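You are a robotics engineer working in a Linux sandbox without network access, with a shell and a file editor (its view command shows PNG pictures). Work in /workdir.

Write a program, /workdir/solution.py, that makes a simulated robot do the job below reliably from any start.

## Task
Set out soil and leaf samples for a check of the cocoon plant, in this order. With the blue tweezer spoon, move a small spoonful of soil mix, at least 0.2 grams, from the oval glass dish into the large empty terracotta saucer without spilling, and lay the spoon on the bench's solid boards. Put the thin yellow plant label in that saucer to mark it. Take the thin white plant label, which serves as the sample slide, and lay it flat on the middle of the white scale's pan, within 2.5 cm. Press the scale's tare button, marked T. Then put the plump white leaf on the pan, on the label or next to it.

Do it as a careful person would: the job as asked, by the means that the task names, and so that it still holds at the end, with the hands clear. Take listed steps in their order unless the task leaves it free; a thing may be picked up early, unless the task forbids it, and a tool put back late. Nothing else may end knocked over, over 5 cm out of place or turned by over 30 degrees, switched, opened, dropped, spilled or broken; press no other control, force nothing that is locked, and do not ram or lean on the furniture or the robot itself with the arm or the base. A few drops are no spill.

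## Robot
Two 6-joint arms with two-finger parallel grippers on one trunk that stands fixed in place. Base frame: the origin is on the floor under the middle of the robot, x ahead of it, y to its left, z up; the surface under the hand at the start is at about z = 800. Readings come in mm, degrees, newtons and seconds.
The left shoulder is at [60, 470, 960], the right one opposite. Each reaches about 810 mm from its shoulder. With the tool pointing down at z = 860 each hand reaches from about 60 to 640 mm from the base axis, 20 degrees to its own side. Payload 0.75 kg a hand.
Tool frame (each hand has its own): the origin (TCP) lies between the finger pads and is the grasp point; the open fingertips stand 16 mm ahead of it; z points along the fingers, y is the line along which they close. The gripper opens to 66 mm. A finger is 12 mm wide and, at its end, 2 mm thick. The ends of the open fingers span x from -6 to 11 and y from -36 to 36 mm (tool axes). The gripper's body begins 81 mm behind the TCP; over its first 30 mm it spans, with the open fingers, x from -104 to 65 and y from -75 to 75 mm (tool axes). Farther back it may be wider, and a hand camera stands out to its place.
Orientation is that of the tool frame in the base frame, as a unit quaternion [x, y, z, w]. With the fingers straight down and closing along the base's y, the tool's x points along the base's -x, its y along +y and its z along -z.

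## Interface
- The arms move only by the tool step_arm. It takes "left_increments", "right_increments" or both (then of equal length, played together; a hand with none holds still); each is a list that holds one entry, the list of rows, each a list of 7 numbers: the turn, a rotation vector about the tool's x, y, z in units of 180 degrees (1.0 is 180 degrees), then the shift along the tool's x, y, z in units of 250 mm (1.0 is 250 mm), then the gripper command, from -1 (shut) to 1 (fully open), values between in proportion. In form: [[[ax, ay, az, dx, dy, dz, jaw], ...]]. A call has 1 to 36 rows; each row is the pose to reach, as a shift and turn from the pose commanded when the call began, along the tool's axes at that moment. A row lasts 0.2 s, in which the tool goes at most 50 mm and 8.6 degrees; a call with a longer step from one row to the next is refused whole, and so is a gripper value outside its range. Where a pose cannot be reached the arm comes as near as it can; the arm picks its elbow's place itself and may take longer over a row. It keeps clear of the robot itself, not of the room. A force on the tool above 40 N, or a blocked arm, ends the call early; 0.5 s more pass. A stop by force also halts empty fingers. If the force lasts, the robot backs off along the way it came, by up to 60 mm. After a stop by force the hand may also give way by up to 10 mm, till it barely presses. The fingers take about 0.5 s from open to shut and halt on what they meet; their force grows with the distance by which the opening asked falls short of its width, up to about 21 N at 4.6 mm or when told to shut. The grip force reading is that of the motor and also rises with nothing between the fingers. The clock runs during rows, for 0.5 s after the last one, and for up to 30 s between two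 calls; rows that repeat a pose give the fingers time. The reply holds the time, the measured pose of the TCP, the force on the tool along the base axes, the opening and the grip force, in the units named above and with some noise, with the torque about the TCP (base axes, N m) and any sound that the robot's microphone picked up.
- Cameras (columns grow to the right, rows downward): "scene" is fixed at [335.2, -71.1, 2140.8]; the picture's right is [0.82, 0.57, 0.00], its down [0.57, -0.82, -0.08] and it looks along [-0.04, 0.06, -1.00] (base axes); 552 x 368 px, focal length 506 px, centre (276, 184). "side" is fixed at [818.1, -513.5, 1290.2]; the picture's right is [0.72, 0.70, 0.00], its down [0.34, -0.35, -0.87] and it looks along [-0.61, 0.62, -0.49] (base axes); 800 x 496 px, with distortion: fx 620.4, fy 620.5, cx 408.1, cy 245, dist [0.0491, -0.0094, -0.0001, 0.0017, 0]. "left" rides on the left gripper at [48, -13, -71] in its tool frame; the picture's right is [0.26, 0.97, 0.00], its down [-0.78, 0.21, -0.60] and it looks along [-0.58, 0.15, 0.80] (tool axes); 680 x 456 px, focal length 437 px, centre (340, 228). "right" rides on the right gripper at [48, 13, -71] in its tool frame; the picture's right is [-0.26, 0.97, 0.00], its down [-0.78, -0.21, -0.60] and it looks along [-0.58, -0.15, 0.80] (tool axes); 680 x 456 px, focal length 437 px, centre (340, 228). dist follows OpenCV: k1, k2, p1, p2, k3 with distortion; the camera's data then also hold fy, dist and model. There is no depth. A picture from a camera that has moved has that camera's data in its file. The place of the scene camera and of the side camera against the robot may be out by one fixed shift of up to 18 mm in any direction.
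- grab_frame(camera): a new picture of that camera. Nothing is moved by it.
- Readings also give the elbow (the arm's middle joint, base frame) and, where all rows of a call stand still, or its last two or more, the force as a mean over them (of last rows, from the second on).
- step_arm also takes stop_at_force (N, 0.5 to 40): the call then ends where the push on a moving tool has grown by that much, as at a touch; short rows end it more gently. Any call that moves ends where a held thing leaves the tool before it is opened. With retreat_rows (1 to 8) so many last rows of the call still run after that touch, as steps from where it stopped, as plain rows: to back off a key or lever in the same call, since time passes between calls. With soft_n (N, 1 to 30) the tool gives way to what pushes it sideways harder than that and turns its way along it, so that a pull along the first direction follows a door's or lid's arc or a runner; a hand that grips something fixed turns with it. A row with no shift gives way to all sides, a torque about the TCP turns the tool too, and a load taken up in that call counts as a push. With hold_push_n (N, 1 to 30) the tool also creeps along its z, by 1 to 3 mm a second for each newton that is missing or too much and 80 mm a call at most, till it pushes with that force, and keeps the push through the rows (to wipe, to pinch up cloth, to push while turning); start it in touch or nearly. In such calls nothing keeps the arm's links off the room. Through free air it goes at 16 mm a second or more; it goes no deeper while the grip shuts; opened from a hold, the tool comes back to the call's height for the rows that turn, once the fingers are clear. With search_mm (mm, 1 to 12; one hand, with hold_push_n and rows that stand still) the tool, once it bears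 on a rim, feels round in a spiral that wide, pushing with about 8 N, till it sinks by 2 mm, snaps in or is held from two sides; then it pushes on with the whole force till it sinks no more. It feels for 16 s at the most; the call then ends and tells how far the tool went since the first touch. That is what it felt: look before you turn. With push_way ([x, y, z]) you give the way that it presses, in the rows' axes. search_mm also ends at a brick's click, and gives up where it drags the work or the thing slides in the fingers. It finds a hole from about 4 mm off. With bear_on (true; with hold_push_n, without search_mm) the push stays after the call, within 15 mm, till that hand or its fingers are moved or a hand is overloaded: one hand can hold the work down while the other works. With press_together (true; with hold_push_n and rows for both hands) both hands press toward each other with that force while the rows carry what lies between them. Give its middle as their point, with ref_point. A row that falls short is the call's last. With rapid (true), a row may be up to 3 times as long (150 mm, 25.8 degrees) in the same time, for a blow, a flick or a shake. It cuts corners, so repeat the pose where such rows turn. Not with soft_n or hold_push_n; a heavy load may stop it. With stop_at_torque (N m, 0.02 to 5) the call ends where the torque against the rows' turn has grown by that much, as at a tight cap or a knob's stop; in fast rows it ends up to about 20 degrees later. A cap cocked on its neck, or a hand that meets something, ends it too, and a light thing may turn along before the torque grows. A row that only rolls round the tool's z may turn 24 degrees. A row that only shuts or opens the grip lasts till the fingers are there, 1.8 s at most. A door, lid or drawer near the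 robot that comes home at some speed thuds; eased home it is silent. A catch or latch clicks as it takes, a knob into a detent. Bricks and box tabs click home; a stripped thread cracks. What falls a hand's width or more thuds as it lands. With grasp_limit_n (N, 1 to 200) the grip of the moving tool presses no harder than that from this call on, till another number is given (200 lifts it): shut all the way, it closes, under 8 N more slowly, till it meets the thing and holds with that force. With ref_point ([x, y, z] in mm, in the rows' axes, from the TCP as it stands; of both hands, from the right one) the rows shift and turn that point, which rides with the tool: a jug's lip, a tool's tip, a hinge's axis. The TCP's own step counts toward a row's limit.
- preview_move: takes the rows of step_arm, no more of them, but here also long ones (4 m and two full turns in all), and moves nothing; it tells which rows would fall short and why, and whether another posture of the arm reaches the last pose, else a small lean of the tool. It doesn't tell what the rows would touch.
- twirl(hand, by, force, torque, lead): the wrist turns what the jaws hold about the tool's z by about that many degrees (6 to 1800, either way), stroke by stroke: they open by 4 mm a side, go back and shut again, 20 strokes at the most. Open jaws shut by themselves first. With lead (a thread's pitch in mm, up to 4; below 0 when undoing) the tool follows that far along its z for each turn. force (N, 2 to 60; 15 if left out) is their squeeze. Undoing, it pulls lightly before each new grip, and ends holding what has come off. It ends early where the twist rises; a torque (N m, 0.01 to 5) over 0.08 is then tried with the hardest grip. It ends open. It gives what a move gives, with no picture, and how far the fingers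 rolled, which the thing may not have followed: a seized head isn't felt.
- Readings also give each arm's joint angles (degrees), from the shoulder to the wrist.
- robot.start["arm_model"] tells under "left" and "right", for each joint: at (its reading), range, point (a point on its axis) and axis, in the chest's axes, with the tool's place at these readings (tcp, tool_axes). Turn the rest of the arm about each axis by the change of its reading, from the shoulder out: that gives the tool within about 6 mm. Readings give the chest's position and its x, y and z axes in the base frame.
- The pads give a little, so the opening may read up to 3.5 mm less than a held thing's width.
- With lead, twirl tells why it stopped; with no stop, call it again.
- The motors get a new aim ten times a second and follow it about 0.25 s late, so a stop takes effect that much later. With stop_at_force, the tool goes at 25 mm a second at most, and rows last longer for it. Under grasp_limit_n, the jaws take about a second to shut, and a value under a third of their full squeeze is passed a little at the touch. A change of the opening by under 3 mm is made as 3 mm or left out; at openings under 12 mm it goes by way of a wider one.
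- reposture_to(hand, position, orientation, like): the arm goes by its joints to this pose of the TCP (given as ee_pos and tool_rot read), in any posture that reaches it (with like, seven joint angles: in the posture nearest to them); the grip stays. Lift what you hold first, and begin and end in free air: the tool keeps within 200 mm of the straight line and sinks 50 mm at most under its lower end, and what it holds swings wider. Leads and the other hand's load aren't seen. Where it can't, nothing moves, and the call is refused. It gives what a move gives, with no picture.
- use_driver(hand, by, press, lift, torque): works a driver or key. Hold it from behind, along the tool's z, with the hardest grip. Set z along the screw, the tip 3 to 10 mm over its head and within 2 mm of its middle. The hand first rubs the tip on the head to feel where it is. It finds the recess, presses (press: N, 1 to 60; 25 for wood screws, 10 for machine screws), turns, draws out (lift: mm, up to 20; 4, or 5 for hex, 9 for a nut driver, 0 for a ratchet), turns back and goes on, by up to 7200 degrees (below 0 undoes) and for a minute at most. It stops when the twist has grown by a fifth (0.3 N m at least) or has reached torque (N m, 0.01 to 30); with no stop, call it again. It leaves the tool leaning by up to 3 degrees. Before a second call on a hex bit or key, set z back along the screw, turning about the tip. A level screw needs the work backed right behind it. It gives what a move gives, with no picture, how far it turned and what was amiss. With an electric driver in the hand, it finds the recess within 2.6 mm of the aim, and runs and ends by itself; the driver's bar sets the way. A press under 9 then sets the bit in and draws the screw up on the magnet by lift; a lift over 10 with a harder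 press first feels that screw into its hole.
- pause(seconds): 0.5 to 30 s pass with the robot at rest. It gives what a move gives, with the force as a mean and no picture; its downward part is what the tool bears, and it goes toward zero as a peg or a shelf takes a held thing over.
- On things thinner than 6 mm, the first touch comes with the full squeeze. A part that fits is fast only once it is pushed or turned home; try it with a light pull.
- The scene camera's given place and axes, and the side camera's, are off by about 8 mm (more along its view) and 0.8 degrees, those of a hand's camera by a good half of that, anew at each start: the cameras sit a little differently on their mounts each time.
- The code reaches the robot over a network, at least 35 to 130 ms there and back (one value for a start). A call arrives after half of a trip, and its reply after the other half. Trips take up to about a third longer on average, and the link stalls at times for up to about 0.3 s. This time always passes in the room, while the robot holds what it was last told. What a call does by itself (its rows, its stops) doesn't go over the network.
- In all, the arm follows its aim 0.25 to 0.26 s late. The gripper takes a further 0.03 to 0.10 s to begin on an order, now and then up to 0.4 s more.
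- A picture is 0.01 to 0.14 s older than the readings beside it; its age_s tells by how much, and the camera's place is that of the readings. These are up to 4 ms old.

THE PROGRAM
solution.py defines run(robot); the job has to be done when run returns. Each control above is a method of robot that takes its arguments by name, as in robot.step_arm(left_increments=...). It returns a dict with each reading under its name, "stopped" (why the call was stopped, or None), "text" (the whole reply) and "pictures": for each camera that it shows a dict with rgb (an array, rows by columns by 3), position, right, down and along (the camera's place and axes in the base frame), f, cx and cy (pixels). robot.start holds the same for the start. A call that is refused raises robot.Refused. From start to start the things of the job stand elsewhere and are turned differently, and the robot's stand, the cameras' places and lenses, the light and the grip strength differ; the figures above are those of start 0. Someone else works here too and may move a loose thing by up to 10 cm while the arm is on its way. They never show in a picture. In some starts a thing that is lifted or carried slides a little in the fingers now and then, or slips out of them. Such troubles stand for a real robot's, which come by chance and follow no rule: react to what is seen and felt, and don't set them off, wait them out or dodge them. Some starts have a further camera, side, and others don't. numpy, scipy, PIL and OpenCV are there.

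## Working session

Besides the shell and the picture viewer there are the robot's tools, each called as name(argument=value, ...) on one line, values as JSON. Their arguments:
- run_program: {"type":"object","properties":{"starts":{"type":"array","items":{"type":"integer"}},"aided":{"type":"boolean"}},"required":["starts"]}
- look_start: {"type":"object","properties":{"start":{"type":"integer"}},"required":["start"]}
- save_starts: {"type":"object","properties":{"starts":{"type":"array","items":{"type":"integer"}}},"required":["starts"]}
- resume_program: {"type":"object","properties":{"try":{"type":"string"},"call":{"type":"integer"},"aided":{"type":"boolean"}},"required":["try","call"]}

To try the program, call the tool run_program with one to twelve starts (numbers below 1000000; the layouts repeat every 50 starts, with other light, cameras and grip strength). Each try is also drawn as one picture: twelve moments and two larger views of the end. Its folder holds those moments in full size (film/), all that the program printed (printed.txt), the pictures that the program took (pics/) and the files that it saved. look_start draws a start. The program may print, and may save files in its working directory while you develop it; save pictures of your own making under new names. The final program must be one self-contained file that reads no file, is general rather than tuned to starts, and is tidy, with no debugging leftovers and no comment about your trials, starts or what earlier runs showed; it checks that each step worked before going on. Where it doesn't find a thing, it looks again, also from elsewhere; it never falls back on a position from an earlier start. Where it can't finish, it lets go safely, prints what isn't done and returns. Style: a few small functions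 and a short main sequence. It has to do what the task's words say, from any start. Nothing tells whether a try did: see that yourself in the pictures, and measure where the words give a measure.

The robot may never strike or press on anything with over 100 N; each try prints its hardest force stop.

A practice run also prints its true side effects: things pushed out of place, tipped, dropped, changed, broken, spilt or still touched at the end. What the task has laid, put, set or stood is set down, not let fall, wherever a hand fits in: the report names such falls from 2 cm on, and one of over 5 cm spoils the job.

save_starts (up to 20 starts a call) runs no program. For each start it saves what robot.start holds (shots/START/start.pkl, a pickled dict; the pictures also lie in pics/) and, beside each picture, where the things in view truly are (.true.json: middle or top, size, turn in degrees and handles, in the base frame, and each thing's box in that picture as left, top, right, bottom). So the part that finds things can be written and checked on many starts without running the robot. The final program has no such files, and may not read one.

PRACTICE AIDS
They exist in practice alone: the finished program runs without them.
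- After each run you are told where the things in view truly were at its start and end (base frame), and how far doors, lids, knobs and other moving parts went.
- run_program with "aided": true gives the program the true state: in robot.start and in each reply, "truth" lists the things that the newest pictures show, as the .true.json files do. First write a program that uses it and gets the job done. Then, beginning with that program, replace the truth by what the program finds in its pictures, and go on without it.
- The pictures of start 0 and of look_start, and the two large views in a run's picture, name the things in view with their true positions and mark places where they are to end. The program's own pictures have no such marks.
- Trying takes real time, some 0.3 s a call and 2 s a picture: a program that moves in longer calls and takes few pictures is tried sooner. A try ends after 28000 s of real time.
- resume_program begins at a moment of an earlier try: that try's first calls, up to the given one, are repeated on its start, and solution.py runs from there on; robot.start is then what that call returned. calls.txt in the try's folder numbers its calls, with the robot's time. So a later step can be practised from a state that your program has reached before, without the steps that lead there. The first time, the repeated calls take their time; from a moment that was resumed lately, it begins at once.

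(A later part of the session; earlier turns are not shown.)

run_program(starts=[2163,2380,3004,3060,3111,3162,3214,3265,3318,3369,3421,3472], aided=true)

```text
start 2163: the program ran to its end; ended at 396 s after 201 calls; force stops 0; side effects: none; picture: runs/036_start2163/film.png
truly, at the start (base frame, mm): tweezer spoon middle [286.0, -300.0, 805.0], turned 143.0 degrees; oval glass dish middle [410.0, -5.0, 826.0], turned 0.0 degrees; pot saucer middle [430.0, -210.0, 810.0], turned -90.0 degrees; potting bench top [460.0, -50.0, 800.0], turned -90.0 degrees; plant label middle [570.0, -180.0, 861.0], turned 0.0 degrees; plant label middle [576.0, 170.0, 848.0], turned 0.0 degrees; kitchen scale pan top [408.0, 240.0, 818.0], turned -90.0 degrees; kitchen scale tare button middle [304.0, 185.0, 819.0], slid to -0.0 (shut 0.0, open 2.0); cocoon plant leaf middle [628.0, 249.0, 805.0], turned 35.0 degrees; sprung prong of the tweezer spoon middle [304.0, -322.0, 805.0], turned to -0.0 degrees (shut 0.0, open 15.0); kitchen scale middle [390.0, 240.0, 809.0], turned -90.0 degrees; little terracotta pot middle [570.0, -180.0, 830.0], turned -90.0 degrees; shrivelled leaf middle [543.0, -282.0, 803.0], turned -55.0 degrees; little terracotta pot middle [620.0, 170.0, 830.0], turned -90.0 degrees; cream glazed pot middle [575.0, -435.0, 858.0], turned -90.0 degrees; fertiliser saucer middle [625.0, 340.0, 809.0], turned -90.0 degrees
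truly, at the end (base frame, mm): tweezer spoon middle [284.0, -305.0, 805.0], turned 99.0 degrees; oval glass dish middle [410.0, -5.0, 826.0], turned 0.0 degrees; pot saucer middle [430.0, -210.0, 810.0], turned -90.0 degrees; potting bench top [460.0, -50.0, 800.0], turned -90.0 degrees; plant label middle [425.0, -218.0, 805.0], turned -16.0 degrees; plant label middle [407.0, 239.0, 818.0], turned 0.0 degrees; kitchen scale pan top [408.0, 240.0, 818.0], turned -90.0 degrees; kitchen scale tare button middle [304.0, 185.0, 819.0], slid to -0.0 (shut 0.0, open 2.0); cocoon plant leaf middle [413.0, 263.0, 823.0], turned -126.0 degrees; sprung prong of the tweezer spoon middle [282.0, -334.0, 805.0], turned to -0.0 degrees (shut 0.0, open 15.0); kitchen scale middle [390.0, 240.0, 809.0], turned -90.0 degrees; lid middle [600.0, 505.0, 894.0], turned -90.0 degrees; cream glazed pot middle [575.0, -435.0, 858.0], turned -90.0 degrees; shrivelled leaf middle [543.0, -282.0, 803.0], turned -55.0 degrees; fertiliser jar middle [600.0, 505.0, 849.0], turned -90.0 degrees; fertiliser saucer middle [625.0, 340.0, 809.0], turned -90.0 degrees
truly, parts that move: kitchen scale tare button slides from 0 (shut) to 2 (open) mm: -0 at the start, -0 to 2 on the way, -0 at the end; sprung prong of the tweezer spoon turns from 0 (shut) to 15 (open) degrees: -0 at the start, -0 to -0 on the way, -0 at the end; tool drawer slides from 0 (shut) to 320 (open) mm: 0 at the start, 0 to 0 on the way, 0 at the end; cloth drawer slides from 0 (shut) to 320 (open) mm: 0 at the start, 0 to 0 on the way, 0 at the end
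All done.

start 2380: the program ran to its end; ended at 423 s after 219 calls; force stops 0; side effects: none; picture: runs/036_start2380/film.png
truly, at the start (base frame, mm): tweezer spoon middle [286.0, -155.0, 805.0], turned 54.0 degrees; oval glass dish middle [410.0, 45.0, 826.0], turned 0.0 degrees; pot saucer middle [430.0, -160.0, 810.0], turned -90.0 degrees; potting bench top [460.0, 0.0, 800.0], turned -90.0 degrees; plant label middle [570.0, -130.0, 861.0], turned 0.0 degrees; plant label middle [576.0, 220.0, 848.0], turned 0.0 degrees; kitchen scale pan top [408.0, 290.0, 818.0], turned -90.0 degrees; kitchen scale tare button middle [304.0, 235.0, 819.0], slid to -0.0 (shut 0.0, open 2.0); cocoon plant leaf middle [449.0, 396.0, 805.0], turned 165.0 degrees; sprung prong of the tweezer spoon middle [264.0, -173.0, 805.0], turned to -0.0 degrees (shut 0.0, open 15.0); kitchen scale middle [390.0, 290.0, 809.0], turned -90.0 degrees; little terracotta pot middle [570.0, -130.0, 830.0], turned -90.0 degrees; tool drawer middle [416.0, 0.0, 705.0], slid to 0.0 (shut 0.0, open 320.0); shrivelled leaf middle [543.0, -232.0, 803.0], turned -55.0 degrees; little terracotta pot middle [620.0, 220.0, 830.0], turned -90.0 degrees; cream glazed pot middle [575.0, -385.0, 858.0], turned -90.0 degrees
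truly, at the end (base frame, mm): tweezer spoon middle [292.0, -156.0, 805.0], turned 99.0 degrees; oval glass dish middle [410.0, 45.0, 826.0], turned 0.0 degrees; pot saucer middle [430.0, -160.0, 810.0], turned -90.0 degrees; potting bench top [460.0, 0.0, 800.0], turned -90.0 degrees; plant label middle [429.0, -168.0, 805.0], turned 13.0 degrees; plant label middle [409.0, 289.0, 818.0], turned 0.0 degrees; kitchen scale pan top [408.0, 290.0, 818.0], turned -90.0 degrees; kitchen scale tare button middle [304.0, 235.0, 819.0], slid to -0.0 (shut 0.0, open 2.0); cocoon plant leaf middle [404.0, 311.0, 823.0], turned 150.0 degrees; kitchen scale middle [390.0, 290.0, 809.0], turned -90.0 degrees; sprung prong of the tweezer spoon middle [289.0, -185.0, 805.0], turned to -0.0 degrees (shut 0.0, open 15.0); cream glazed pot middle [575.0, -385.0, 858.0], turned -90.0 degrees; lid middle [600.0, 555.0, 894.0], turned -90.0 degrees; shrivelled leaf middle [543.0, -232.0, 803.0], turned -55.0 degrees; pebble cup middle [575.0, -545.0, 838.0], turned -90.0 degrees; fertiliser jar middle [600.0, 555.0, 849.0], turned -90.0 degrees
truly, parts that move: kitchen scale tare button slides from 0 (shut) to 2 (open) mm: -0 at the start, -0 to 2 on the way, -0 at the end; sprung prong of the tweezer spoon turns from 0 (shut) to 15 (open) degrees: -0 at the start, -0 to -0 on the way, -0 at the end; tool drawer slides from 0 (shut) to 320 (open) mm: 0 at the start, 0 to 0 on the way, 0 at the end; cloth drawer slides from 0 (shut) to 320 (open) mm: 0 at the start, 0 to 0 on the way, 0 at the end
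All done.

start 3004: the program ran to its end; ended at 383 s after 194 calls; force stops 0; side effects: none; picture: runs/036_start3004/film.png
truly, at the start (base frame, mm): tweezer spoon middle [322.0, -226.0, 805.0], turned 86.0 degrees; oval glass dish middle [410.0, 45.0, 826.0], turned 0.0 degrees; pot saucer middle [425.0, -203.0, 810.0], turned 174.0 degrees; potting bench top [460.0, 0.0, 800.0], turned -90.0 degrees; plant label middle [570.0, -130.0, 861.0], turned 0.0 degrees; plant label middle [576.0, 220.0, 848.0], turned 0.0 degrees; kitchen scale pan top [408.0, 290.0, 818.0], turned -90.0 degrees; kitchen scale tare button middle [304.0, 235.0, 819.0], slid to -0.0 (shut 0.0, open 2.0); cocoon plant leaf middle [532.0, 268.0, 805.0], turned 55.0 degrees; sprung prong of the tweezer spoon middle [313.0, -253.0, 805.0], turned to -0.0 degrees (shut 0.0, open 15.0); little terracotta pot middle [570.0, -130.0, 830.0], turned -90.0 degrees; kitchen scale middle [390.0, 290.0, 809.0], turned -90.0 degrees; shrivelled leaf middle [543.0, -232.0, 803.0], turned -55.0 degrees; little terracotta pot middle [620.0, 220.0, 830.0], turned -90.0 degrees; cream glazed pot middle [575.0, -385.0, 858.0], turned -90.0 degrees
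truly, at the end (base frame, mm): tweezer spoon middle [321.0, -228.0, 805.0], turned 99.0 degrees; oval glass dish middle [410.0, 45.0, 826.0], turned 0.0 degrees; pot saucer middle [425.0, -203.0, 810.0], turned 174.0 degrees; potting bench top [460.0, 0.0, 800.0], turned -90.0 degrees; plant label middle [422.0, -212.0, 805.0], turned 3.0 degrees; plant label middle [409.0, 297.0, 818.0], turned -9.0 degrees; kitchen scale pan top [408.0, 290.0, 818.0], turned -90.0 degrees; kitchen scale tare button middle [304.0, 235.0, 819.0], slid to -0.0 (shut 0.0, open 2.0); cocoon plant leaf middle [407.0, 272.0, 823.0], turned 180.0 degrees; kitchen scale middle [390.0, 290.0, 809.0], turned -90.0 degrees; sprung prong of the tweezer spoon middle [319.0, -256.0, 805.0], turned to -0.0 degrees (shut 0.0, open 15.0); cream glazed pot middle [575.0, -385.0, 858.0], turned -90.0 degrees; shrivelled leaf middle [543.0, -232.0, 803.0], turned -55.0 degrees; pebble cup middle [575.0, -545.0, 838.0], turned -90.0 degrees; fertiliser saucer middle [625.0, 390.0, 809.0], turned -90.0 degrees; little terracotta pot middle [620.0, 220.0, 830.0], turned -90.0 degrees
truly, parts that move: kitchen scale tare button slides from 0 (shut) to 2 (open) mm: -0 at the start, -0 to 1.9 on the way, -0 at the end; sprung prong of the tweezer spoon turns from 0 (shut) to 15 (open) degrees: -0 at the start, -0 to -0 on the way, -0 at the end; tool drawer slides from 0 (shut) to 320 (open) mm: 0 at the start, 0 to 0 on the way, 0 at the end; label drawer slides from 0 (shut) to 320 (open) mm: 0 at the start, 0 to 0 on the way, 0 at the end
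All done.

start 3060: the program ran to its end; ended at 378 s after 191 calls; force stops 0; side effects: none; picture: runs/036_start3060/film.png
truly, at the start (base frame, mm): tweezer spoon middle [324.0, -265.0, 805.0], turned 102.0 degrees; oval glass dish middle [410.0, -5.0, 826.0], turned 0.0 degrees; pot saucer middle [432.0, -256.0, 810.0], turned -89.0 degrees; potting bench top [460.0, -50.0, 800.0], turned -90.0 degrees; plant label middle [570.0, -180.0, 861.0], turned 0.0 degrees; plant label middle [576.0, 170.0, 848.0], turned 0.0 degrees; kitchen scale pan top [408.0, 240.0, 818.0], turned -90.0 degrees; kitchen scale tare button middle [304.0, 185.0, 819.0], slid to -0.0 (shut 0.0, open 2.0); cocoon plant leaf middle [523.0, 368.0, 805.0], turned 174.0 degrees; sprung prong of the tweezer spoon middle [323.0, -293.0, 805.0], turned to -0.0 degrees (shut 0.0, open 15.0); little terracotta pot middle [570.0, -180.0, 830.0], turned -90.0 degrees; kitchen scale middle [390.0, 240.0, 809.0], turned -90.0 degrees; shrivelled leaf middle [543.0, -282.0, 803.0], turned -55.0 degrees; little terracotta pot middle [620.0, 170.0, 830.0], turned -90.0 degrees; cream glazed pot middle [575.0, -435.0, 858.0], turned -90.0 degrees
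truly, at the end (base frame, mm): tweezer spoon middle [325.0, -270.0, 805.0], turned 100.0 degrees; oval glass dish middle [410.0, -5.0, 826.0], turned 0.0 degrees; pot saucer middle [432.0, -256.0, 810.0], turned -89.0 degrees; potting bench top [460.0, -50.0, 800.0], turned -90.0 degrees; plant label middle [430.0, -264.0, 805.0], turned 4.0 degrees; plant label middle [410.0, 239.0, 818.0], turned -1.0 degrees; kitchen scale pan top [408.0, 240.0, 818.0], turned -90.0 degrees; kitchen scale tare button middle [304.0, 185.0, 819.0], slid to -0.0 (shut 0.0, open 2.0); cocoon plant leaf middle [405.0, 259.0, 823.0], turned 180.0 degrees; sprung prong of the tweezer spoon middle [323.0, -298.0, 805.0], turned to -0.0 degrees (shut 0.0, open 15.0); kitchen scale middle [390.0, 240.0, 809.0], turned -90.0 degrees; lid middle [600.0, 505.0, 894.0], turned -90.0 degrees; cream glazed pot middle [575.0, -435.0, 858.0], turned -90.0 degrees; shrivelled leaf middle [543.0, -282.0, 803.0], turned -55.0 degrees; fertiliser jar middle [600.0, 505.0, 849.0], turned -90.0 degrees; label drawer middle [417.0, 488.0, 705.0], slid to 0.0 (shut 0.0, open 320.0)
truly, parts that move: kitchen scale tare button slides from 0 (shut) to 2 (open) mm: -0 at the start, -0 to 1.1 on the way, -0 at the end; sprung prong of the tweezer spoon turns from 0 (shut) to 15 (open) degrees: -0 at the start, -0 to -0 on the way, -0 at the end; label drawer slides from 0 (shut) to 320 (open) mm: 0 at the start, 0 to 0 on the way, 0 at the end; tool drawer slides from 0 (shut) to 320 (open) mm: 0 at the start, 0 to 0 on the way, 0 at the end
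All done.

start 3111: the program ran to its end; ended at 382 s after 200 calls; force stops 0; side effects: none; picture: runs/036_start3111/film.png
truly, at the start (base frame, mm): tweezer spoon middle [271.0, -236.0, 805.0], turned 87.0 degrees; oval glass dish middle [410.0, -5.0, 826.0], turned 0.0 degrees; pot saucer middle [400.0, -236.0, 810.0], turned -139.0 degrees; potting bench top [460.0, -50.0, 800.0], turned -90.0 degrees; plant label middle [570.0, -180.0, 861.0], turned 0.0 degrees; plant label middle [576.0, 170.0, 848.0], turned 0.0 degrees; kitchen scale pan top [408.0, 240.0, 818.0], turned -90.0 degrees; kitchen scale tare button middle [304.0, 185.0, 819.0], slid to -0.0 (shut 0.0, open 2.0); cocoon plant leaf middle [527.0, 360.0, 805.0], turned 109.0 degrees; sprung prong of the tweezer spoon middle [263.0, -263.0, 805.0], turned to -0.0 degrees (shut 0.0, open 15.0); kitchen scale middle [390.0, 240.0, 809.0], turned -90.0 degrees; little terracotta pot middle [570.0, -180.0, 830.0], turned -90.0 degrees; shrivelled leaf middle [543.0, -282.0, 803.0], turned -55.0 degrees; little terracotta pot middle [620.0, 170.0, 830.0], turned -90.0 degrees; cream glazed pot middle [575.0, -435.0, 858.0], turned -90.0 degrees; fertiliser saucer middle [625.0, 340.0, 809.0], turned -90.0 degrees
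truly, at the end (base frame, mm): tweezer spoon middle [273.0, -235.0, 805.0], turned 99.0 degrees; oval glass dish middle [410.0, -5.0, 826.0], turned 0.0 degrees; pot saucer middle [400.0, -236.0, 810.0], turned -139.0 degrees; potting bench top [460.0, -50.0, 800.0], turned -90.0 degrees; plant label middle [398.0, -243.0, 805.0], turned 0.0 degrees; plant label middle [408.0, 239.0, 818.0], turned 0.0 degrees; kitchen scale pan top [408.0, 240.0, 818.0], turned -90.0 degrees; kitchen scale tare button middle [304.0, 185.0, 819.0], slid to -0.0 (shut 0.0, open 2.0); cocoon plant leaf middle [407.0, 260.0, 823.0], turned 179.0 degrees; sprung prong of the tweezer spoon middle [271.0, -264.0, 805.0], turned to -0.0 degrees (shut 0.0, open 15.0); kitchen scale middle [390.0, 240.0, 809.0], turned -90.0 degrees; cream glazed pot middle [575.0, -435.0, 858.0], turned -90.0 degrees; lid middle [600.0, 505.0, 894.0], turned -90.0 degrees; shrivelled leaf middle [543.0, -282.0, 803.0], turned -55.0 degrees; fertiliser jar middle [600.0, 505.0, 849.0], turned -90.0 degrees; little terracotta pot middle [570.0, -180.0, 830.0], turned -90.0 degrees
truly, parts that move: kitchen scale tare button slides from 0 (shut) to 2 (open) mm: -0 at the start, -0 to 2 on the way, -0 at the end; sprung prong of the tweezer spoon turns from 0 (shut) to 15 (open) degrees: -0 at the start, -0 to -0 on the way, -0 at the end; tool drawer slides from 0 (shut) to 320 (open) mm: 0 at the start, 0 to 0 on the way, 0 at the end
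All done.

start 3162: the program ran to its end; ended at 400 s after 205 calls; force stops 0; side effects: none; picture: runs/036_start3162/film.png
truly, at the start (base frame, mm): tweezer spoon middle [276.0, -168.0, 805.0], turned 134.0 degrees; oval glass dish middle [410.0, 45.0, 826.0], turned 0.0 degrees; pot saucer middle [430.0, -160.0, 810.0], turned -90.0 degrees; potting bench top [460.0, 0.0, 800.0], turned -90.0 degrees; plant label middle [570.0, -130.0, 861.0], turned 0.0 degrees; plant label middle [576.0, 220.0, 848.0], turned 0.0 degrees; kitchen scale pan top [408.0, 290.0, 818.0], turned -90.0 degrees; kitchen scale tare button middle [304.0, 235.0, 819.0], slid to -0.0 (shut 0.0, open 2.0); cocoon plant leaf middle [596.0, 303.0, 805.0], turned -18.0 degrees; kitchen scale middle [390.0, 290.0, 809.0], turned -90.0 degrees; sprung prong of the tweezer spoon middle [290.0, -193.0, 805.0], turned to -0.0 degrees (shut 0.0, open 15.0); little terracotta pot middle [620.0, 220.0, 830.0], turned -90.0 degrees; little terracotta pot middle [570.0, -130.0, 830.0], turned -90.0 degrees; shrivelled leaf middle [543.0, -232.0, 803.0], turned -55.0 degrees; fertiliser saucer middle [625.0, 390.0, 809.0], turned -90.0 degrees; lid middle [600.0, 555.0, 894.0], turned -90.0 degrees
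truly, at the end (base frame, mm): tweezer spoon middle [278.0, -170.0, 805.0], turned 98.0 degrees; oval glass dish middle [410.0, 45.0, 826.0], turned 0.0 degrees; pot saucer middle [430.0, -160.0, 810.0], turned -90.0 degrees; potting bench top [460.0, 0.0, 800.0], turned -90.0 degrees; plant label middle [435.0, -164.0, 805.0], turned 63.0 degrees; plant label middle [410.0, 291.0, 818.0], turned 0.0 degrees; kitchen scale pan top [408.0, 290.0, 818.0], turned -90.0 degrees; kitchen scale tare button middle [304.0, 235.0, 819.0], slid to -0.0 (shut 0.0, open 2.0); cocoon plant leaf middle [410.0, 271.0, 823.0], turned 0.0 degrees; kitchen scale middle [390.0, 290.0, 809.0], turned -90.0 degrees; sprung prong of the tweezer spoon middle [276.0, -199.0, 805.0], turned to -0.0 degrees (shut 0.0, open 15.0); cream glazed pot middle [575.0, -385.0, 858.0], turned -90.0 degrees; lid middle [600.0, 555.0, 894.0], turned -90.0 degrees; shrivelled leaf middle [543.0, -232.0, 803.0], turned -55.0 degrees; pebble cup middle [575.0, -545.0, 838.0], turned -90.0 degrees; fertiliser jar middle [600.0, 555.0, 849.0], turned -90.0 degrees
truly, parts that move: kitchen scale tare button slides from 0 (shut) to 2 (open) mm: -0 at the start, -0 to 1.5 on the way, -0 at the end; sprung prong of the tweezer spoon turns from 0 (shut) to 15 (open) degrees: -0 at the start, -0 to -0 on the way, -0 at the end; tool drawer slides from 0 (shut) to 320 (open) mm: 0 at the start, 0 to 0 on the way, 0 at the end; cloth drawer slides from 0 (shut) to 320 (open) mm: 0 at the start, 0 to 0 on the way, 0 at the end
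All done.

start 3214: the program ran to its end; ended at 387 s after 192 calls; force stops 0; side effects: none; picture: runs/036_start3214/film.png
truly, at the start (base frame, mm): tweezer spoon middle [281.0, -196.0, 805.0], turned 123.0 degrees; oval glass dish middle [410.0, -5.0, 826.0], turned 0.0 degrees; pot saucer middle [430.0, -210.0, 810.0], turned -90.0 degrees; potting bench top [460.0, -50.0, 800.0], turned -90.0 degrees; plant label middle [570.0, -180.0, 861.0], turned 0.0 degrees; plant label middle [576.0, 170.0, 848.0], turned 0.0 degrees; kitchen scale pan top [408.0, 240.0, 818.0], turned -90.0 degrees; kitchen scale tare button middle [304.0, 185.0, 819.0], slid to -0.0 (shut 0.0, open 2.0); cocoon plant leaf middle [529.0, 199.0, 805.0], turned 65.0 degrees; sprung prong of the tweezer spoon middle [290.0, -223.0, 805.0], turned to -0.0 degrees (shut 0.0, open 15.0); kitchen scale middle [390.0, 240.0, 809.0], turned -90.0 degrees; little terracotta pot middle [570.0, -180.0, 830.0], turned -90.0 degrees; tool drawer middle [416.0, -50.0, 705.0], slid to 0.0 (shut 0.0, open 320.0); shrivelled leaf middle [543.0, -282.0, 803.0], turned -55.0 degrees; little terracotta pot middle [620.0, 170.0, 830.0], turned -90.0 degrees; cream glazed pot middle [575.0, -435.0, 858.0], turned -90.0 degrees
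truly, at the end (base frame, mm): tweezer spoon middle [284.0, -194.0, 805.0], turned 100.0 degrees; oval glass dish middle [410.0, -5.0, 826.0], turned 0.0 degrees; pot saucer middle [430.0, -210.0, 810.0], turned -90.0 degrees; potting bench top [460.0, -50.0, 800.0], turned -90.0 degrees; plant label middle [430.0, -220.0, 805.0], turned -1.0 degrees; plant label middle [408.0, 240.0, 818.0], turned -1.0 degrees; kitchen scale pan top [408.0, 240.0, 818.0], turned -90.0 degrees; kitchen scale tare button middle [304.0, 185.0, 819.0], slid to -0.0 (shut 0.0, open 2.0); cocoon plant leaf middle [411.0, 259.0, 823.0], turned -2.0 degrees; kitchen scale middle [390.0, 240.0, 809.0], turned -90.0 degrees; sprung prong of the tweezer spoon middle [282.0, -223.0, 805.0], turned to -0.0 degrees (shut 0.0, open 15.0); cream glazed pot middle [575.0, -435.0, 858.0], turned -90.0 degrees; lid middle [600.0, 505.0, 894.0], turned -90.0 degrees; shrivelled leaf middle [543.0, -282.0, 803.0], turned -55.0 degrees; fertiliser jar middle [600.0, 505.0, 849.0], turned -90.0 degrees; label drawer middle [417.0, 488.0, 705.0], slid to 0.0 (shut 0.0, open 320.0)
truly, parts that move: kitchen scale tare button slides from 0 (shut) to 2 (open) mm: -0 at the start, -0 to 2 on the way, -0 at the end; sprung prong of the tweezer spoon turns from 0 (shut) to 15 (open) degrees: -0 at the start, -0 to -0 on the way, -0 at the end; tool drawer slides from 0 (shut) to 320 (open) mm: 0 at the start, 0 to 0 on the way, 0 at the end; label drawer slides from 0 (shut) to 320 (open) mm: 0 at the start, 0 to 0 on the way, 0 at the end
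All done.

start 3265: the program ran to its end; ended at 379 s after 187 calls; force stops 0; side effects: none; picture: runs/036_start3265/film.png
truly, at the start (base frame, mm): tweezer spoon middle [289.0, -346.0, 805.0], turned 139.0 degrees; oval glass dish middle [410.0, -55.0, 826.0], turned 0.0 degrees; pot saucer middle [430.0, -260.0, 810.0], turned -90.0 degrees; potting bench top [460.0, -100.0, 800.0], turned -90.0 degrees; plant label middle [570.0, -230.0, 861.0], turned 0.0 degrees; plant label middle [576.0, 120.0, 848.0], turned 0.0 degrees; kitchen scale pan top [408.0, 190.0, 818.0], turned -90.0 degrees; kitchen scale tare button middle [304.0, 135.0, 819.0], slid to -0.0 (shut 0.0, open 2.0); cocoon plant leaf middle [489.0, 314.0, 805.0], turned -145.0 degrees; kitchen scale middle [390.0, 190.0, 809.0], turned -90.0 degrees; sprung prong of the tweezer spoon middle [305.0, -369.0, 805.0], turned to -0.0 degrees (shut 0.0, open 15.0); little terracotta pot middle [570.0, -230.0, 830.0], turned -90.0 degrees; shrivelled leaf middle [543.0, -332.0, 803.0], turned -55.0 degrees
truly, at the end (base frame, mm): tweezer spoon middle [287.0, -354.0, 805.0], turned 99.0 degrees; oval glass dish middle [410.0, -55.0, 826.0], turned 0.0 degrees; pot saucer middle [430.0, -260.0, 810.0], turned -90.0 degrees; potting bench top [460.0, -100.0, 800.0], turned -90.0 degrees; plant label middle [426.0, -267.0, 805.0], turned -5.0 degrees; plant label middle [409.0, 191.0, 818.0], turned 0.0 degrees; kitchen scale pan top [408.0, 190.0, 818.0], turned -90.0 degrees; kitchen scale tare button middle [304.0, 135.0, 819.0], slid to -0.0 (shut 0.0, open 2.0); cocoon plant leaf middle [405.0, 209.0, 823.0], turned 180.0 degrees; sprung prong of the tweezer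 spoon middle [285.0, -382.0, 805.0], turned to -0.0 degrees (shut 0.0, open 15.0); kitchen scale middle [390.0, 190.0, 809.0], turned -90.0 degrees; lid middle [600.0, 455.0, 894.0], turned -90.0 degrees; shrivelled leaf middle [543.0, -332.0, 803.0], turned -55.0 degrees; cream glazed pot middle [575.0, -485.0, 858.0], turned -90.0 degrees; fertiliser jar middle [600.0, 455.0, 849.0], turned -90.0 degrees; little terracotta pot middle [570.0, -230.0, 830.0], turned -90.0 degrees
truly, parts that move: kitchen scale tare button slides from 0 (shut) to 2 (open) mm: -0 at the start, -0 to 2 on the way, -0 at the end; sprung prong of the tweezer spoon turns from 0 (shut) to 15 (open) degrees: -0 at the start, -0 to -0 on the way, -0 at the end; label drawer slides from 0 (shut) to 320 (open) mm: 0 at the start, 0 to 0 on the way, 0 at the end; tool drawer slides from 0 (shut) to 320 (open) mm: 0 at the start, 0 to 0 on the way, 0 at the end
All done.

start 3318: the program ran to its end; ended at 395 s after 195 calls; force stops 0; side effects: none; picture: runs/036_start3318/film.png
truly, at the start (base frame, mm): tweezer spoon middle [319.0, -195.0, 805.0], turned 132.0 degrees; oval glass dish middle [422.0, 16.0, 826.0], turned 5.0 degrees; pot saucer middle [480.0, -210.0, 810.0], turned -90.0 degrees; potting bench top [510.0, -50.0, 800.0], turned -90.0 degrees; plant label middle [620.0, -180.0, 861.0], turned 0.0 degrees; plant label middle [626.0, 170.0, 848.0], turned 0.0 degrees; kitchen scale pan top [458.0, 240.0, 818.0], turned -90.0 degrees; kitchen scale tare button middle [354.0, 185.0, 819.0], slid to -0.0 (shut 0.0, open 2.0); cocoon plant leaf middle [553.0, 367.0, 805.0], turned 41.0 degrees; sprung prong of the tweezer spoon middle [332.0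, -220.0, 805.0], turned to -0.0 degrees (shut 0.0, open 15.0); kitchen scale middle [440.0, 240.0, 809.0], turned -90.0 degrees; little terracotta pot middle [620.0, -180.0, 830.0], turned -90.0 degrees
truly, at the end (base frame, mm): tweezer spoon middle [321.0, -194.0, 805.0], turned 100.0 degrees; oval glass dish middle [422.0, 16.0, 826.0], turned 5.0 degrees; pot saucer middle [480.0, -210.0, 810.0], turned -90.0 degrees; potting bench top [510.0, -50.0, 800.0], turned -90.0 degrees; plant label middle [476.0, -218.0, 805.0], turned -15.0 degrees; plant label middle [459.0, 240.0, 818.0], turned -1.0 degrees; kitchen scale pan top [458.0, 240.0, 818.0], turned -90.0 degrees; kitchen scale tare button middle [354.0, 185.0, 819.0], slid to -0.0 (shut 0.0, open 2.0); cocoon plant leaf middle [458.0, 260.0, 823.0], turned 0.0 degrees; sprung prong of the tweezer spoon middle [319.0, -223.0, 805.0], turned to -0.0 degrees (shut 0.0, open 15.0); kitchen scale middle [440.0, 240.0, 809.0], turned -90.0 degrees; cream glazed pot middle [625.0, -435.0, 858.0], turned -90.0 degrees; lid middle [650.0, 505.0, 894.0], turned -90.0 degrees; shrivelled leaf middle [593.0, -282.0, 803.0], turned -55.0 degrees; fertiliser jar middle [650.0, 505.0, 849.0], turned -90.0 degrees
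truly, parts that move: kitchen scale tare button slides from 0 (shut) to 2 (open) mm: -0 at the start, -0 to 1.6 on the way, -0 at the end; sprung prong of the tweezer spoon turns from 0 (shut) to 15 (open) degrees: -0 at the start, -0 to -0 on the way, -0 at the end; label drawer slides from 0 (shut) to 320 (open) mm: 0 at the start, 0 to 0 on the way, 0 at the end; tool drawer slides from 0 (shut) to 320 (open) mm: 0 at the start, 0 to 0 on the way, 0 at the end; dial turns from 0 (shut) to 355 (open) degrees: 0 at the start, 0 to 0 on the way, 0 at the end
All done.

start 3369: the program ran to its end; ended at 396 s after 207 calls; force stops 0; side effects: none; picture: runs/036_start3369/film.png
truly, at the start (base frame, mm): tweezer spoon middle [351.0, -258.0, 805.0], turned 72.0 degrees; oval glass dish middle [419.0, 6.0, 826.0], turned -3.0 degrees; pot saucer middle [481.0, -232.0, 810.0], turned -174.0 degrees; potting bench top [510.0, -50.0, 800.0], turned -90.0 degrees; plant label middle [620.0, -180.0, 861.0], turned 0.0 degrees; plant label middle [626.0, 170.0, 848.0], turned 0.0 degrees; kitchen scale pan top [458.0, 240.0, 818.0], turned -90.0 degrees; kitchen scale tare button middle [354.0, 185.0, 819.0], slid to -0.0 (shut 0.0, open 2.0); cocoon plant leaf middle [563.0, 370.0, 805.0], turned -93.0 degrees; sprung prong of the tweezer spoon middle [336.0, -283.0, 805.0], turned to -0.0 degrees (shut 0.0, open 15.0); kitchen scale middle [440.0, 240.0, 809.0], turned -90.0 degrees; little terracotta pot middle [620.0, -180.0, 830.0], turned -90.0 degrees; tool drawer middle [466.0, -50.0, 705.0], slid to 0.0 (shut 0.0, open 320.0); shrivelled leaf middle [593.0, -282.0, 803.0], turned -55.0 degrees; little terracotta pot middle [670.0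, 170.0, 830.0], turned -90.0 degrees
truly, at the end (base frame, mm): tweezer spoon middle [352.0, -258.0, 805.0], turned 99.0 degrees; oval glass dish middle [419.0, 6.0, 826.0], turned -3.0 degrees; pot saucer middle [481.0, -232.0, 810.0], turned -174.0 degrees; potting bench top [510.0, -50.0, 800.0], turned -90.0 degrees; plant label middle [482.0, -240.0, 805.0], turned 19.0 degrees; plant label middle [458.0, 240.0, 818.0], turned -1.0 degrees; kitchen scale pan top [458.0, 240.0, 818.0], turned -90.0 degrees; kitchen scale tare button middle [354.0, 185.0, 819.0], slid to -0.0 (shut 0.0, open 2.0); cocoon plant leaf middle [458.0, 259.0, 823.0], turned -1.0 degrees; sprung prong of the tweezer spoon middle [350.0, -286.0, 805.0], turned to -0.0 degrees (shut 0.0, open 15.0); kitchen scale middle [440.0, 240.0, 809.0], turned -90.0 degrees; cream glazed pot middle [625.0, -435.0, 858.0], turned -90.0 degrees; shrivelled leaf middle [593.0, -282.0, 803.0], turned -55.0 degrees; lid middle [650.0, 505.0, 894.0], turned -90.0 degrees; label drawer middle [467.0, 488.0, 705.0], slid to 0.0 (shut 0.0, open 320.0); fertiliser jar middle [650.0, 505.0, 849.0], turned -90.0 degrees
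truly, parts that move: kitchen scale tare button slides from 0 (shut) to 2 (open) mm: -0 at the start, -0 to 1.1 on the way, -0 at the end; sprung prong of the tweezer spoon turns from 0 (shut) to 15 (open) degrees: -0 at the start, -0 to -0 on the way, -0 at the end; tool drawer slides from 0 (shut) to 320 (open) mm: 0 at the start, 0 to 0 on the way, 0 at the end; label drawer slides from 0 (shut) to 320 (open) mm: 0 at the start, 0 to 0 on the way, 0 at the end; cloth drawer slides from 0 (shut) to 320 (open) mm: 0 at the start, 0 to 0 on the way, 0 at the end; dial turns from 0 (shut) to 355 (open) degrees: 0 at the start, 0 to 0 on the way, 0 at the end
All done.

start 3421: the program ran to its end; ended at 391 s after 198 calls; force stops 0; side effects: none; picture: runs/036_start3421/film.png
truly, at the start (base frame, mm): tweezer spoon middle [361.0, -220.0, 805.0], turned 70.0 degrees; oval glass dish middle [495.0, 0.0, 826.0], turned 1.0 degrees; pot saucer middle [480.0, -210.0, 810.0], turned -90.0 degrees; potting bench top [510.0, -50.0, 800.0], turned -90.0 degrees; plant label middle [620.0, -180.0, 861.0], turned 0.0 degrees; plant label middle [626.0, 170.0, 848.0], turned 0.0 degrees; kitchen scale pan top [458.0, 240.0, 818.0], turned -90.0 degrees; kitchen scale tare button middle [354.0, 185.0, 819.0], slid to -0.0 (shut 0.0, open 2.0); cocoon plant leaf middle [585.0, 202.0, 805.0], turned 165.0 degrees; sprung prong of the tweezer spoon middle [345.0, -244.0, 805.0], turned to -0.0 degrees (shut 0.0, open 15.0); kitchen scale middle [440.0, 240.0, 809.0], turned -90.0 degrees; little terracotta pot middle [620.0, -180.0, 830.0], turned -90.0 degrees; shrivelled leaf middle [593.0, -282.0, 803.0], turned -55.0 degrees; little terracotta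 pot middle [670.0, 170.0, 830.0], turned -90.0 degrees
truly, at the end (base frame, mm): tweezer spoon middle [357.0, -221.0, 805.0], turned 100.0 degrees; oval glass dish middle [495.0, 0.0, 826.0], turned 1.0 degrees; pot saucer middle [480.0, -210.0, 810.0], turned -90.0 degrees; potting bench top [510.0, -50.0, 800.0], turned -90.0 degrees; plant label middle [478.0, -216.0, 805.0], turned 0.0 degrees; plant label middle [459.0, 242.0, 818.0], turned -1.0 degrees; kitchen scale pan top [458.0, 240.0, 818.0], turned -90.0 degrees; kitchen scale tare button middle [354.0, 185.0, 819.0], slid to -0.0 (shut 0.0, open 2.0); cocoon plant leaf middle [458.0, 261.0, 823.0], turned 179.0 degrees; sprung prong of the tweezer spoon middle [356.0, -250.0, 805.0], turned to -0.0 degrees (shut 0.0, open 15.0); kitchen scale middle [440.0, 240.0, 809.0], turned -90.0 degrees; cream glazed pot middle [625.0, -435.0, 858.0], turned -90.0 degrees; lid middle [650.0, 505.0, 894.0], turned -90.0 degrees; shrivelled leaf middle [593.0, -282.0, 803.0], turned -55.0 degrees; fertiliser jar middle [650.0, 505.0, 849.0], turned -90.0 degrees
truly, parts that move: kitchen scale tare button slides from 0 (shut) to 2 (open) mm: -0 at the start, -0 to 1.6 on the way, -0 at the end; sprung prong of the tweezer spoon turns from 0 (shut) to 15 (open) degrees: -0 at the start, -0 to -0 on the way, -0 at the end; dial turns from 0 (shut) to 355 (open) degrees: 0 at the start, 0 to 0 on the way, 0 at the end; tool drawer slides from 0 (shut) to 320 (open) mm: 0 at the start, 0 to 0 on the way, 0 at the end; label drawer slides from 0 (shut) to 320 (open) mm: 0 at the start, 0 to 0 on the way, 0 at the end
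All done.

start 3472: the program ran to its end; ended at 505 s after 244 calls; force stops 0; side effects: none; picture: runs/036_start3472/film.png
truly, at the start (base frame, mm): tweezer spoon middle [280.0, -366.0, 805.0], turned 61.0 degrees; oval glass dish middle [402.0, -52.0, 826.0], turned 179.0 degrees; pot saucer middle [416.0, -320.0, 810.0], turned -171.0 degrees; plant label middle [570.0, -230.0, 861.0], turned 0.0 degrees; plant label middle [576.0, 120.0, 848.0], turned 0.0 degrees; kitchen scale pan top [408.0, 190.0, 818.0], turned -90.0 degrees; kitchen scale tare button middle [304.0, 135.0, 819.0], slid to -0.0 (shut 0.0, open 2.0); cocoon plant leaf middle [555.0, 172.0, 805.0], turned 88.0 degrees; kitchen scale middle [390.0, 190.0, 809.0], turned -90.0 degrees; little terracotta pot middle [620.0, 120.0, 830.0], turned -90.0 degrees; sprung prong of the tweezer spoon middle [261.0, -387.0, 805.0], turned to -0.0 degrees (shut 0.0, open 15.0); little terracotta pot middle [570.0, -230.0, 830.0], turned -90.0 degrees; tool drawer middle [416.0, -100.0, 705.0], slid to 0.0 (shut 0.0, open 320.0); shrivelled leaf middle [543.0, -332.0, 803.0], turned -55.0 degrees; fertiliser saucer middle [625.0, 290.0, 809.0], turned -90.0 degrees
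truly, at the end (base frame, mm): tweezer spoon middle [283.0, -368.0, 805.0], turned 99.0 degrees; oval glass dish middle [402.0, -52.0, 826.0], turned 179.0 degrees; pot saucer middle [416.0, -320.0, 810.0], turned -171.0 degrees; potting bench top [460.0, -100.0, 800.0], turned -90.0 degrees; plant label middle [414.0, -319.0, 805.0], turned -15.0 degrees; plant label middle [409.0, 188.0, 818.0], turned -1.0 degrees; kitchen scale pan top [408.0, 190.0, 818.0], turned -90.0 degrees; kitchen scale tare button middle [304.0, 135.0, 819.0], slid to -0.0 (shut 0.0, open 2.0); cocoon plant leaf middle [405.0, 211.0, 823.0], turned 180.0 degrees; sprung prong of the tweezer spoon middle [281.0, -397.0, 805.0], turned to -0.0 degrees (shut 0.0, open 15.0); kitchen scale middle [390.0, 190.0, 809.0], turned -90.0 degrees; lid middle [600.0, 455.0, 894.0], turned -90.0 degrees; shrivelled leaf middle [543.0, -332.0, 803.0], turned -55.0 degrees; cream glazed pot middle [575.0, -485.0, 858.0], turned -90.0 degrees; fertiliser jar middle [600.0, 455.0, 849.0], turned -90.0 degrees; label drawer middle [417.0, 438.0, 705.0], slid to 0.0 (shut 0.0, open 320.0)
truly, parts that move: kitchen scale tare button slides from 0 (shut) to 2 (open) mm: -0 at the start, -0 to 1.5 on the way, -0 at the end; sprung prong of the tweezer spoon turns from 0 (shut) to 15 (open) degrees: -0 at the start, -0 to -0 on the way, -0 at the end; tool drawer slides from 0 (shut) to 320 (open) mm: 0 at the start, 0 to 0 on the way, 0 at the end; label drawer slides from 0 (shut) to 320 (open) mm: 0 at the start, 0 to 0 on the way, 0 at the end
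All done.
```

```bash
cd /workdir && python3 tools/sum.py 036
```

```text
2163 (396s) Sr; g0; g576; g566; Sl; m158 [12 -1 ]; m156 [12 -2 ]; 183:~ cocoon plant leaf [628, 249, 805] -> [627, 244, 805] 89 28; m513 [ 9 15 ]
2380 (423s) Sr; g0; g616; g667; 103:off[-0.7  2.1  3.7]; Sl; 148:tr white label m0.99 d8.7; 151:gap13.5; m157 [15 -2 ]; m155 [15 -1 ]; m647 [ 5 15 ]
3004 (383s) Sr; g0; g806; g811; Sl; m164 [13 -4 ]; m161 [13 -5 ]; 184:~ white label [409, 286, 818] -> [409, 297, 818] -9 0; m537 [ 6 -9 ]
3060 (378s) Sr; g0; g475; g456; Sl; m160 [14 -1 ]; m162 [15 -2 ]; m658 [ 4 13 ]
3111 (382s) Sr; g0; 38:~ tweezer spoon [271, -236, 805] -> [274, -236, 806] 87 1; g370; g378; 79:off[0.1 0.7 4.2]; Sl; m170 [12 -1 ]; m168 [12 -1 ]; m731 [ 3 13 ]
3162 (400s) Sr; g0; g613; g640; Sl; m161 [14 0 ]; m155 [15 0 ]; m543 [ 5 -12 ]
3214 (387s) Sr; g0; g480; g477; Sl; m157 [14 1 ]; m162 [13 1 ]; m697 [ 8 14 ]
3265 (379s) Sr; g0; g731; g746; Sl; m156 [13 -0 ]; m157 [13 0 ]; m662 [ 4 13 ]
3318 (395s) Sr; g0; g490; g489; Sl; m158 [14 -0 ]; m157 [13 0 ]; m666 [ 4 15 ]
3369 (396s) Sr; g0; g518; g529; Sl; m157 [12 0 ]; m157 [13 -1 ]; m615 [ 4 13 ]
3421 (391s) Sr; g0; g700; g759; Sl; m161 [14 2 ]; m162 [13 2 ]; m694 [ 6 16 ]
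3472 (504s) Sr; g0; 41:tr soil m0.94 d20.5; g255; g262; Sl; Sl; Sl; m161 [13 -2 ]; m158 [12 -2 ]; m558 [ 6 14 ]
```

View /workdir/runs/036_start2163/film.png

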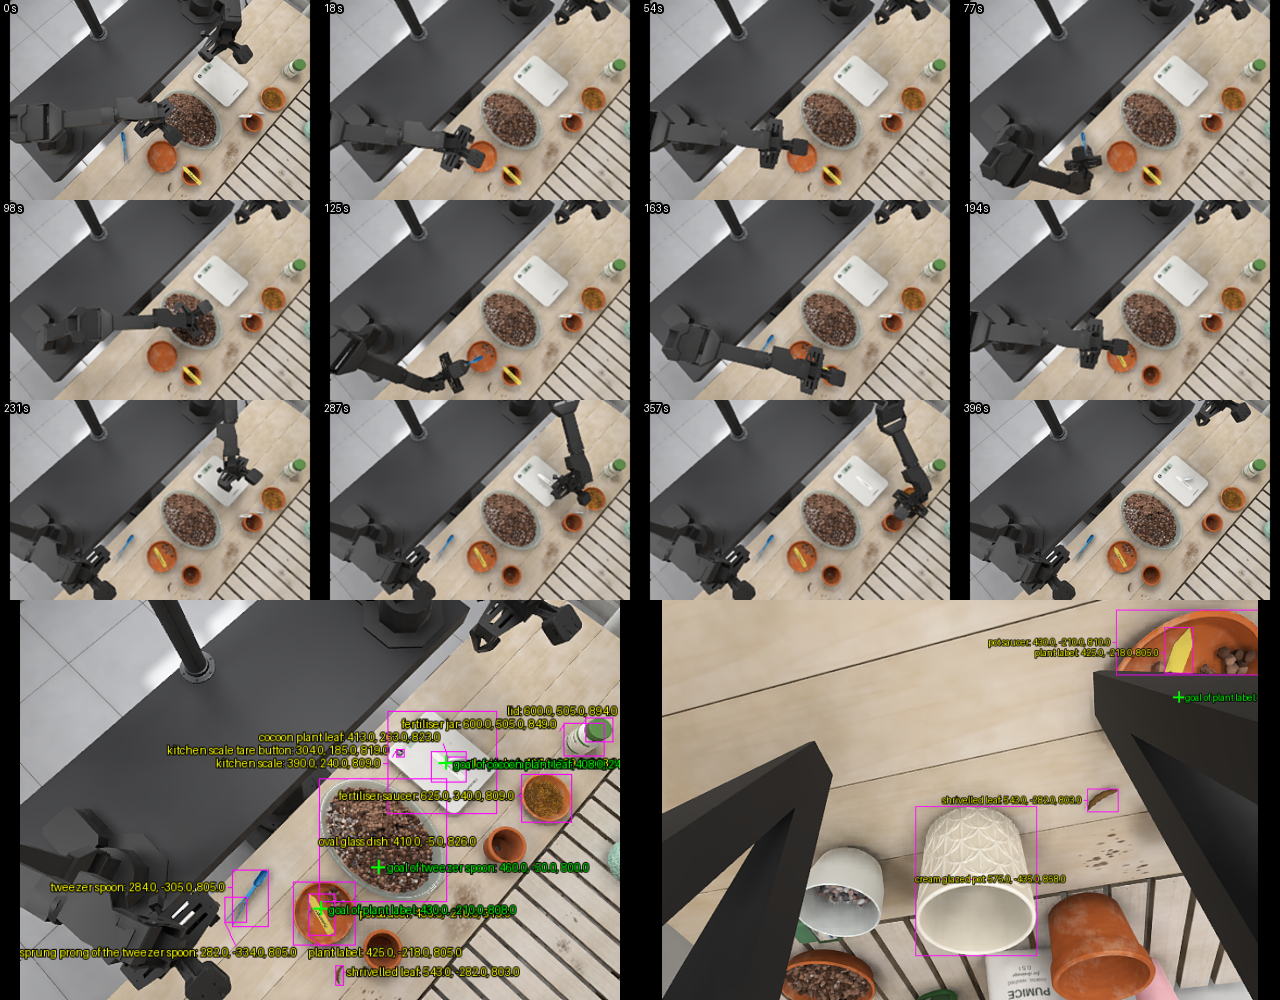

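```bash
cd /workdir && grep -n -A14 "survey left" runs/036_start3472/dev.txt | cut -c1-330 | head -32; echo; grep -A14 "survey left" runs/036_start2380/dev.txt | cut -c1-200; echo;  grep -B6 -A6 "white label \[409" runs/036_start3004/dev.txt | cut -c1-200
```

```text
43:[114 249s] survey left front 214.2 cpu 28 scale 1.00 385,190; small saucer 0.98 620,290; white label 0.96 571,119; leaf 0.93 552,170; pot 0.93 617,118; soil 0.94 397,-48; leaf 0.88 600,481; leaf 0.86 209,283; leaf 0.84 565,-72; button 0.81 522,-12; leaf 0.80 403,-207; leaf 0.71 578,112
44:[140 311s] survey left front 214.2 cpu 32 small saucer 0.99 621,290; scale 1.00 385,190; leaf 0.89 551,170; white label 0.96 572,119; pot 0.93 617,119; pot 0.84 591,284; scale 0.97 410,215; soil 0.96 397,-49; leaf 0.83 624,480; soil 0.80 431,-82; leaf 0.78 405,-205; leaf 0.69 578,112
45:[166 363s] survey left front 214.2 cpu 37 small saucer 0.99 620,290; scale 1.00 384,190; leaf 0.92 551,170; white label 0.95 570,120; pot 0.93 617,119; soil 0.96 396,-51; scale 0.95 410,215; pot 0.79 588,277; button 0.76 299,136; leaf 0.74 403,-208
46-[168 371s] locate button (298.3 135.0 800.0 | 145 -0) m0.94 true [304.0, 135.0, 819.0] yNone tNone
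47-[171 376s] locate scale (383.9 189.8 800.0 | -180 -0) m0.99 true [390.0, 190.0, 809.0] y-90.0 t0
48-[173 378s]   marks 0 
49-[173 378s] == slide_laid False
50-[175 382s] locate white label (571.7 119.1 848.5 | 1 -76) m0.96 true [576.0, 120.0, 848.0] y0.0 t76
51-[175 382s]   way cost 0.0 room 18 z axis [ 0.87  0.01 -0.5 ]
52-[178 389s]   track white label (573.0 120.2 848.5 | -1 -76) m0.99 d1.6 true [576.0, 120.0, 848.0] y0.0 t76
53-[181 394s]   closed in, off by [-0.3  0.4 -0.8] force [-12.1, 10.9, 3.5]
54-[182 396s]   grip 0 -> 15.8 tip [586.1 120.1 883.9]
55-[183 398s]   way cost 0.0 room 34 z axis [-0.28  0.   -0.96]
56-[185 403s]       held white label [ 6.6 -0.2 -2.3] yaw/tilt 0.0 7 exp (401.4 190.2 857.4 | -1 0) gap 15.8
57-[185 403s]   track scale (384.4 190.4 800.0 | 180 -0) m1.00 d0.7 true [390.0, 190.0, 809.0] y-90.0 t0
58-[189 408s]   closed in, off by [ 0.1 -1.6  0.7] force [6.2, -3.3, 5.6]
59-[190 410s]   grip 28 -> 27.9 tip [439.5 187.5 822. ]

[137 273s] survey left front 218.5 cpu 28 white label 0.97 576,214; scale 1.00 389,284; button 0.98 303,228; small saucer 0.99 625,384; soil 0.96 408,41; leaf 0.89 449,391; pot 0.79 620,212; button 0.
[139 290s] locate button (304.0 227.5 800.0 | 155 -0) m0.94 true [304.0, 235.0, 819.0] yNone tNone
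[142 295s] locate scale (388.9 283.3 800.0 | -180 -0) m0.99 true [390.0, 290.0, 809.0] y-90.0 t0
[144 298s]   marks 0 
[144 298s] == slide_laid False
[146 301s] locate white label (576.8 212.3 848.5 | 0 -76) m0.96 true [576.0, 220.0, 848.0] y0.0 t76
[146 301s]   way cost 0.0 room 18 z axis [ 0.87  0.   -0.5 ]
[148 307s]   track white label (585.3 214.4 848.5 | -1 -76) m0.99 d8.7 true [576.0, 220.0, 848.0] y0.0 t76
[150 311s]   closed in, off by [-0.2 -1.   0.6] force [-13.6, 7.3, 4.9]
[151 314s]   grip 0 -> 13.5 tip [599.1 213.7 885.9]
[152 316s]   way cost 0.0 room 34 z axis [-0.27  0.01 -0.96]
[154 321s]       held white label [1.1 6.2 3.5] yaw/tilt -1.0 8 exp (407.8 283.8 858.5 | -1 -0) gap 13.5
[154 321s]   track scale (390.0 283.3 800.0 | -180 -0) m1.00 d1.0 true [390.0, 290.0, 809.0] y-90.0 t0
[157 325s]   closed in, off by [ 0.2  0.4 -0.5] force [4.3, -1.2, 6.0]
[158 327s]   grip 26 -> 25.4 tip [447.3 282.9 821.1]

[177 351s]   closed in, off by [ 0.7  1.3 -0.5] force [6.2, -0.5, 5.9]
[178 353s]   grip 0 -> 10.5 tip [530.4 268.2 802.8]
[179 355s]   way cost 0.7 room 37 z axis [ 0.42 -0.   -0.91]
[181 362s]       held leaf [ 1.7 -0.7 -1.1] yaw/tilt -180.0 45 exp (406.7 272.3 856.1 | 180 -0) gap 10.1
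[181 362s]   track scale (391.0 289.5 800.0 | 180 -0) m1.00 d2.0 true [390.0, 290.0, 809.0] y-90.0 t0
[183 365s]   closed in, off by [-0.2  0.2 -0.3] force [1.7, -0.2, 7.4]
[184 366s]     ~ white label [409.0, 286.0, 818.0] -> [409.0, 297.0, 818.0] -9.0 0
[184 366s]   grip 22 -> 22.2 tip [406.8 269.3 821.7]
[185 368s] == add_leaf None
[188 374s] locate button (303.6 234.5 800.0 | 152 -0) m0.94 true [304.0, 235.0, 819.0] yNone tNone
[191 378s] locate scale (389.4 290.1 800.0 | -180 -0) m1.00 true [390.0, 290.0, 809.0] y-90.0 t0
[193 380s]   marks 537 [ 6. -9.]
[193 380s] == leaf_added True
```

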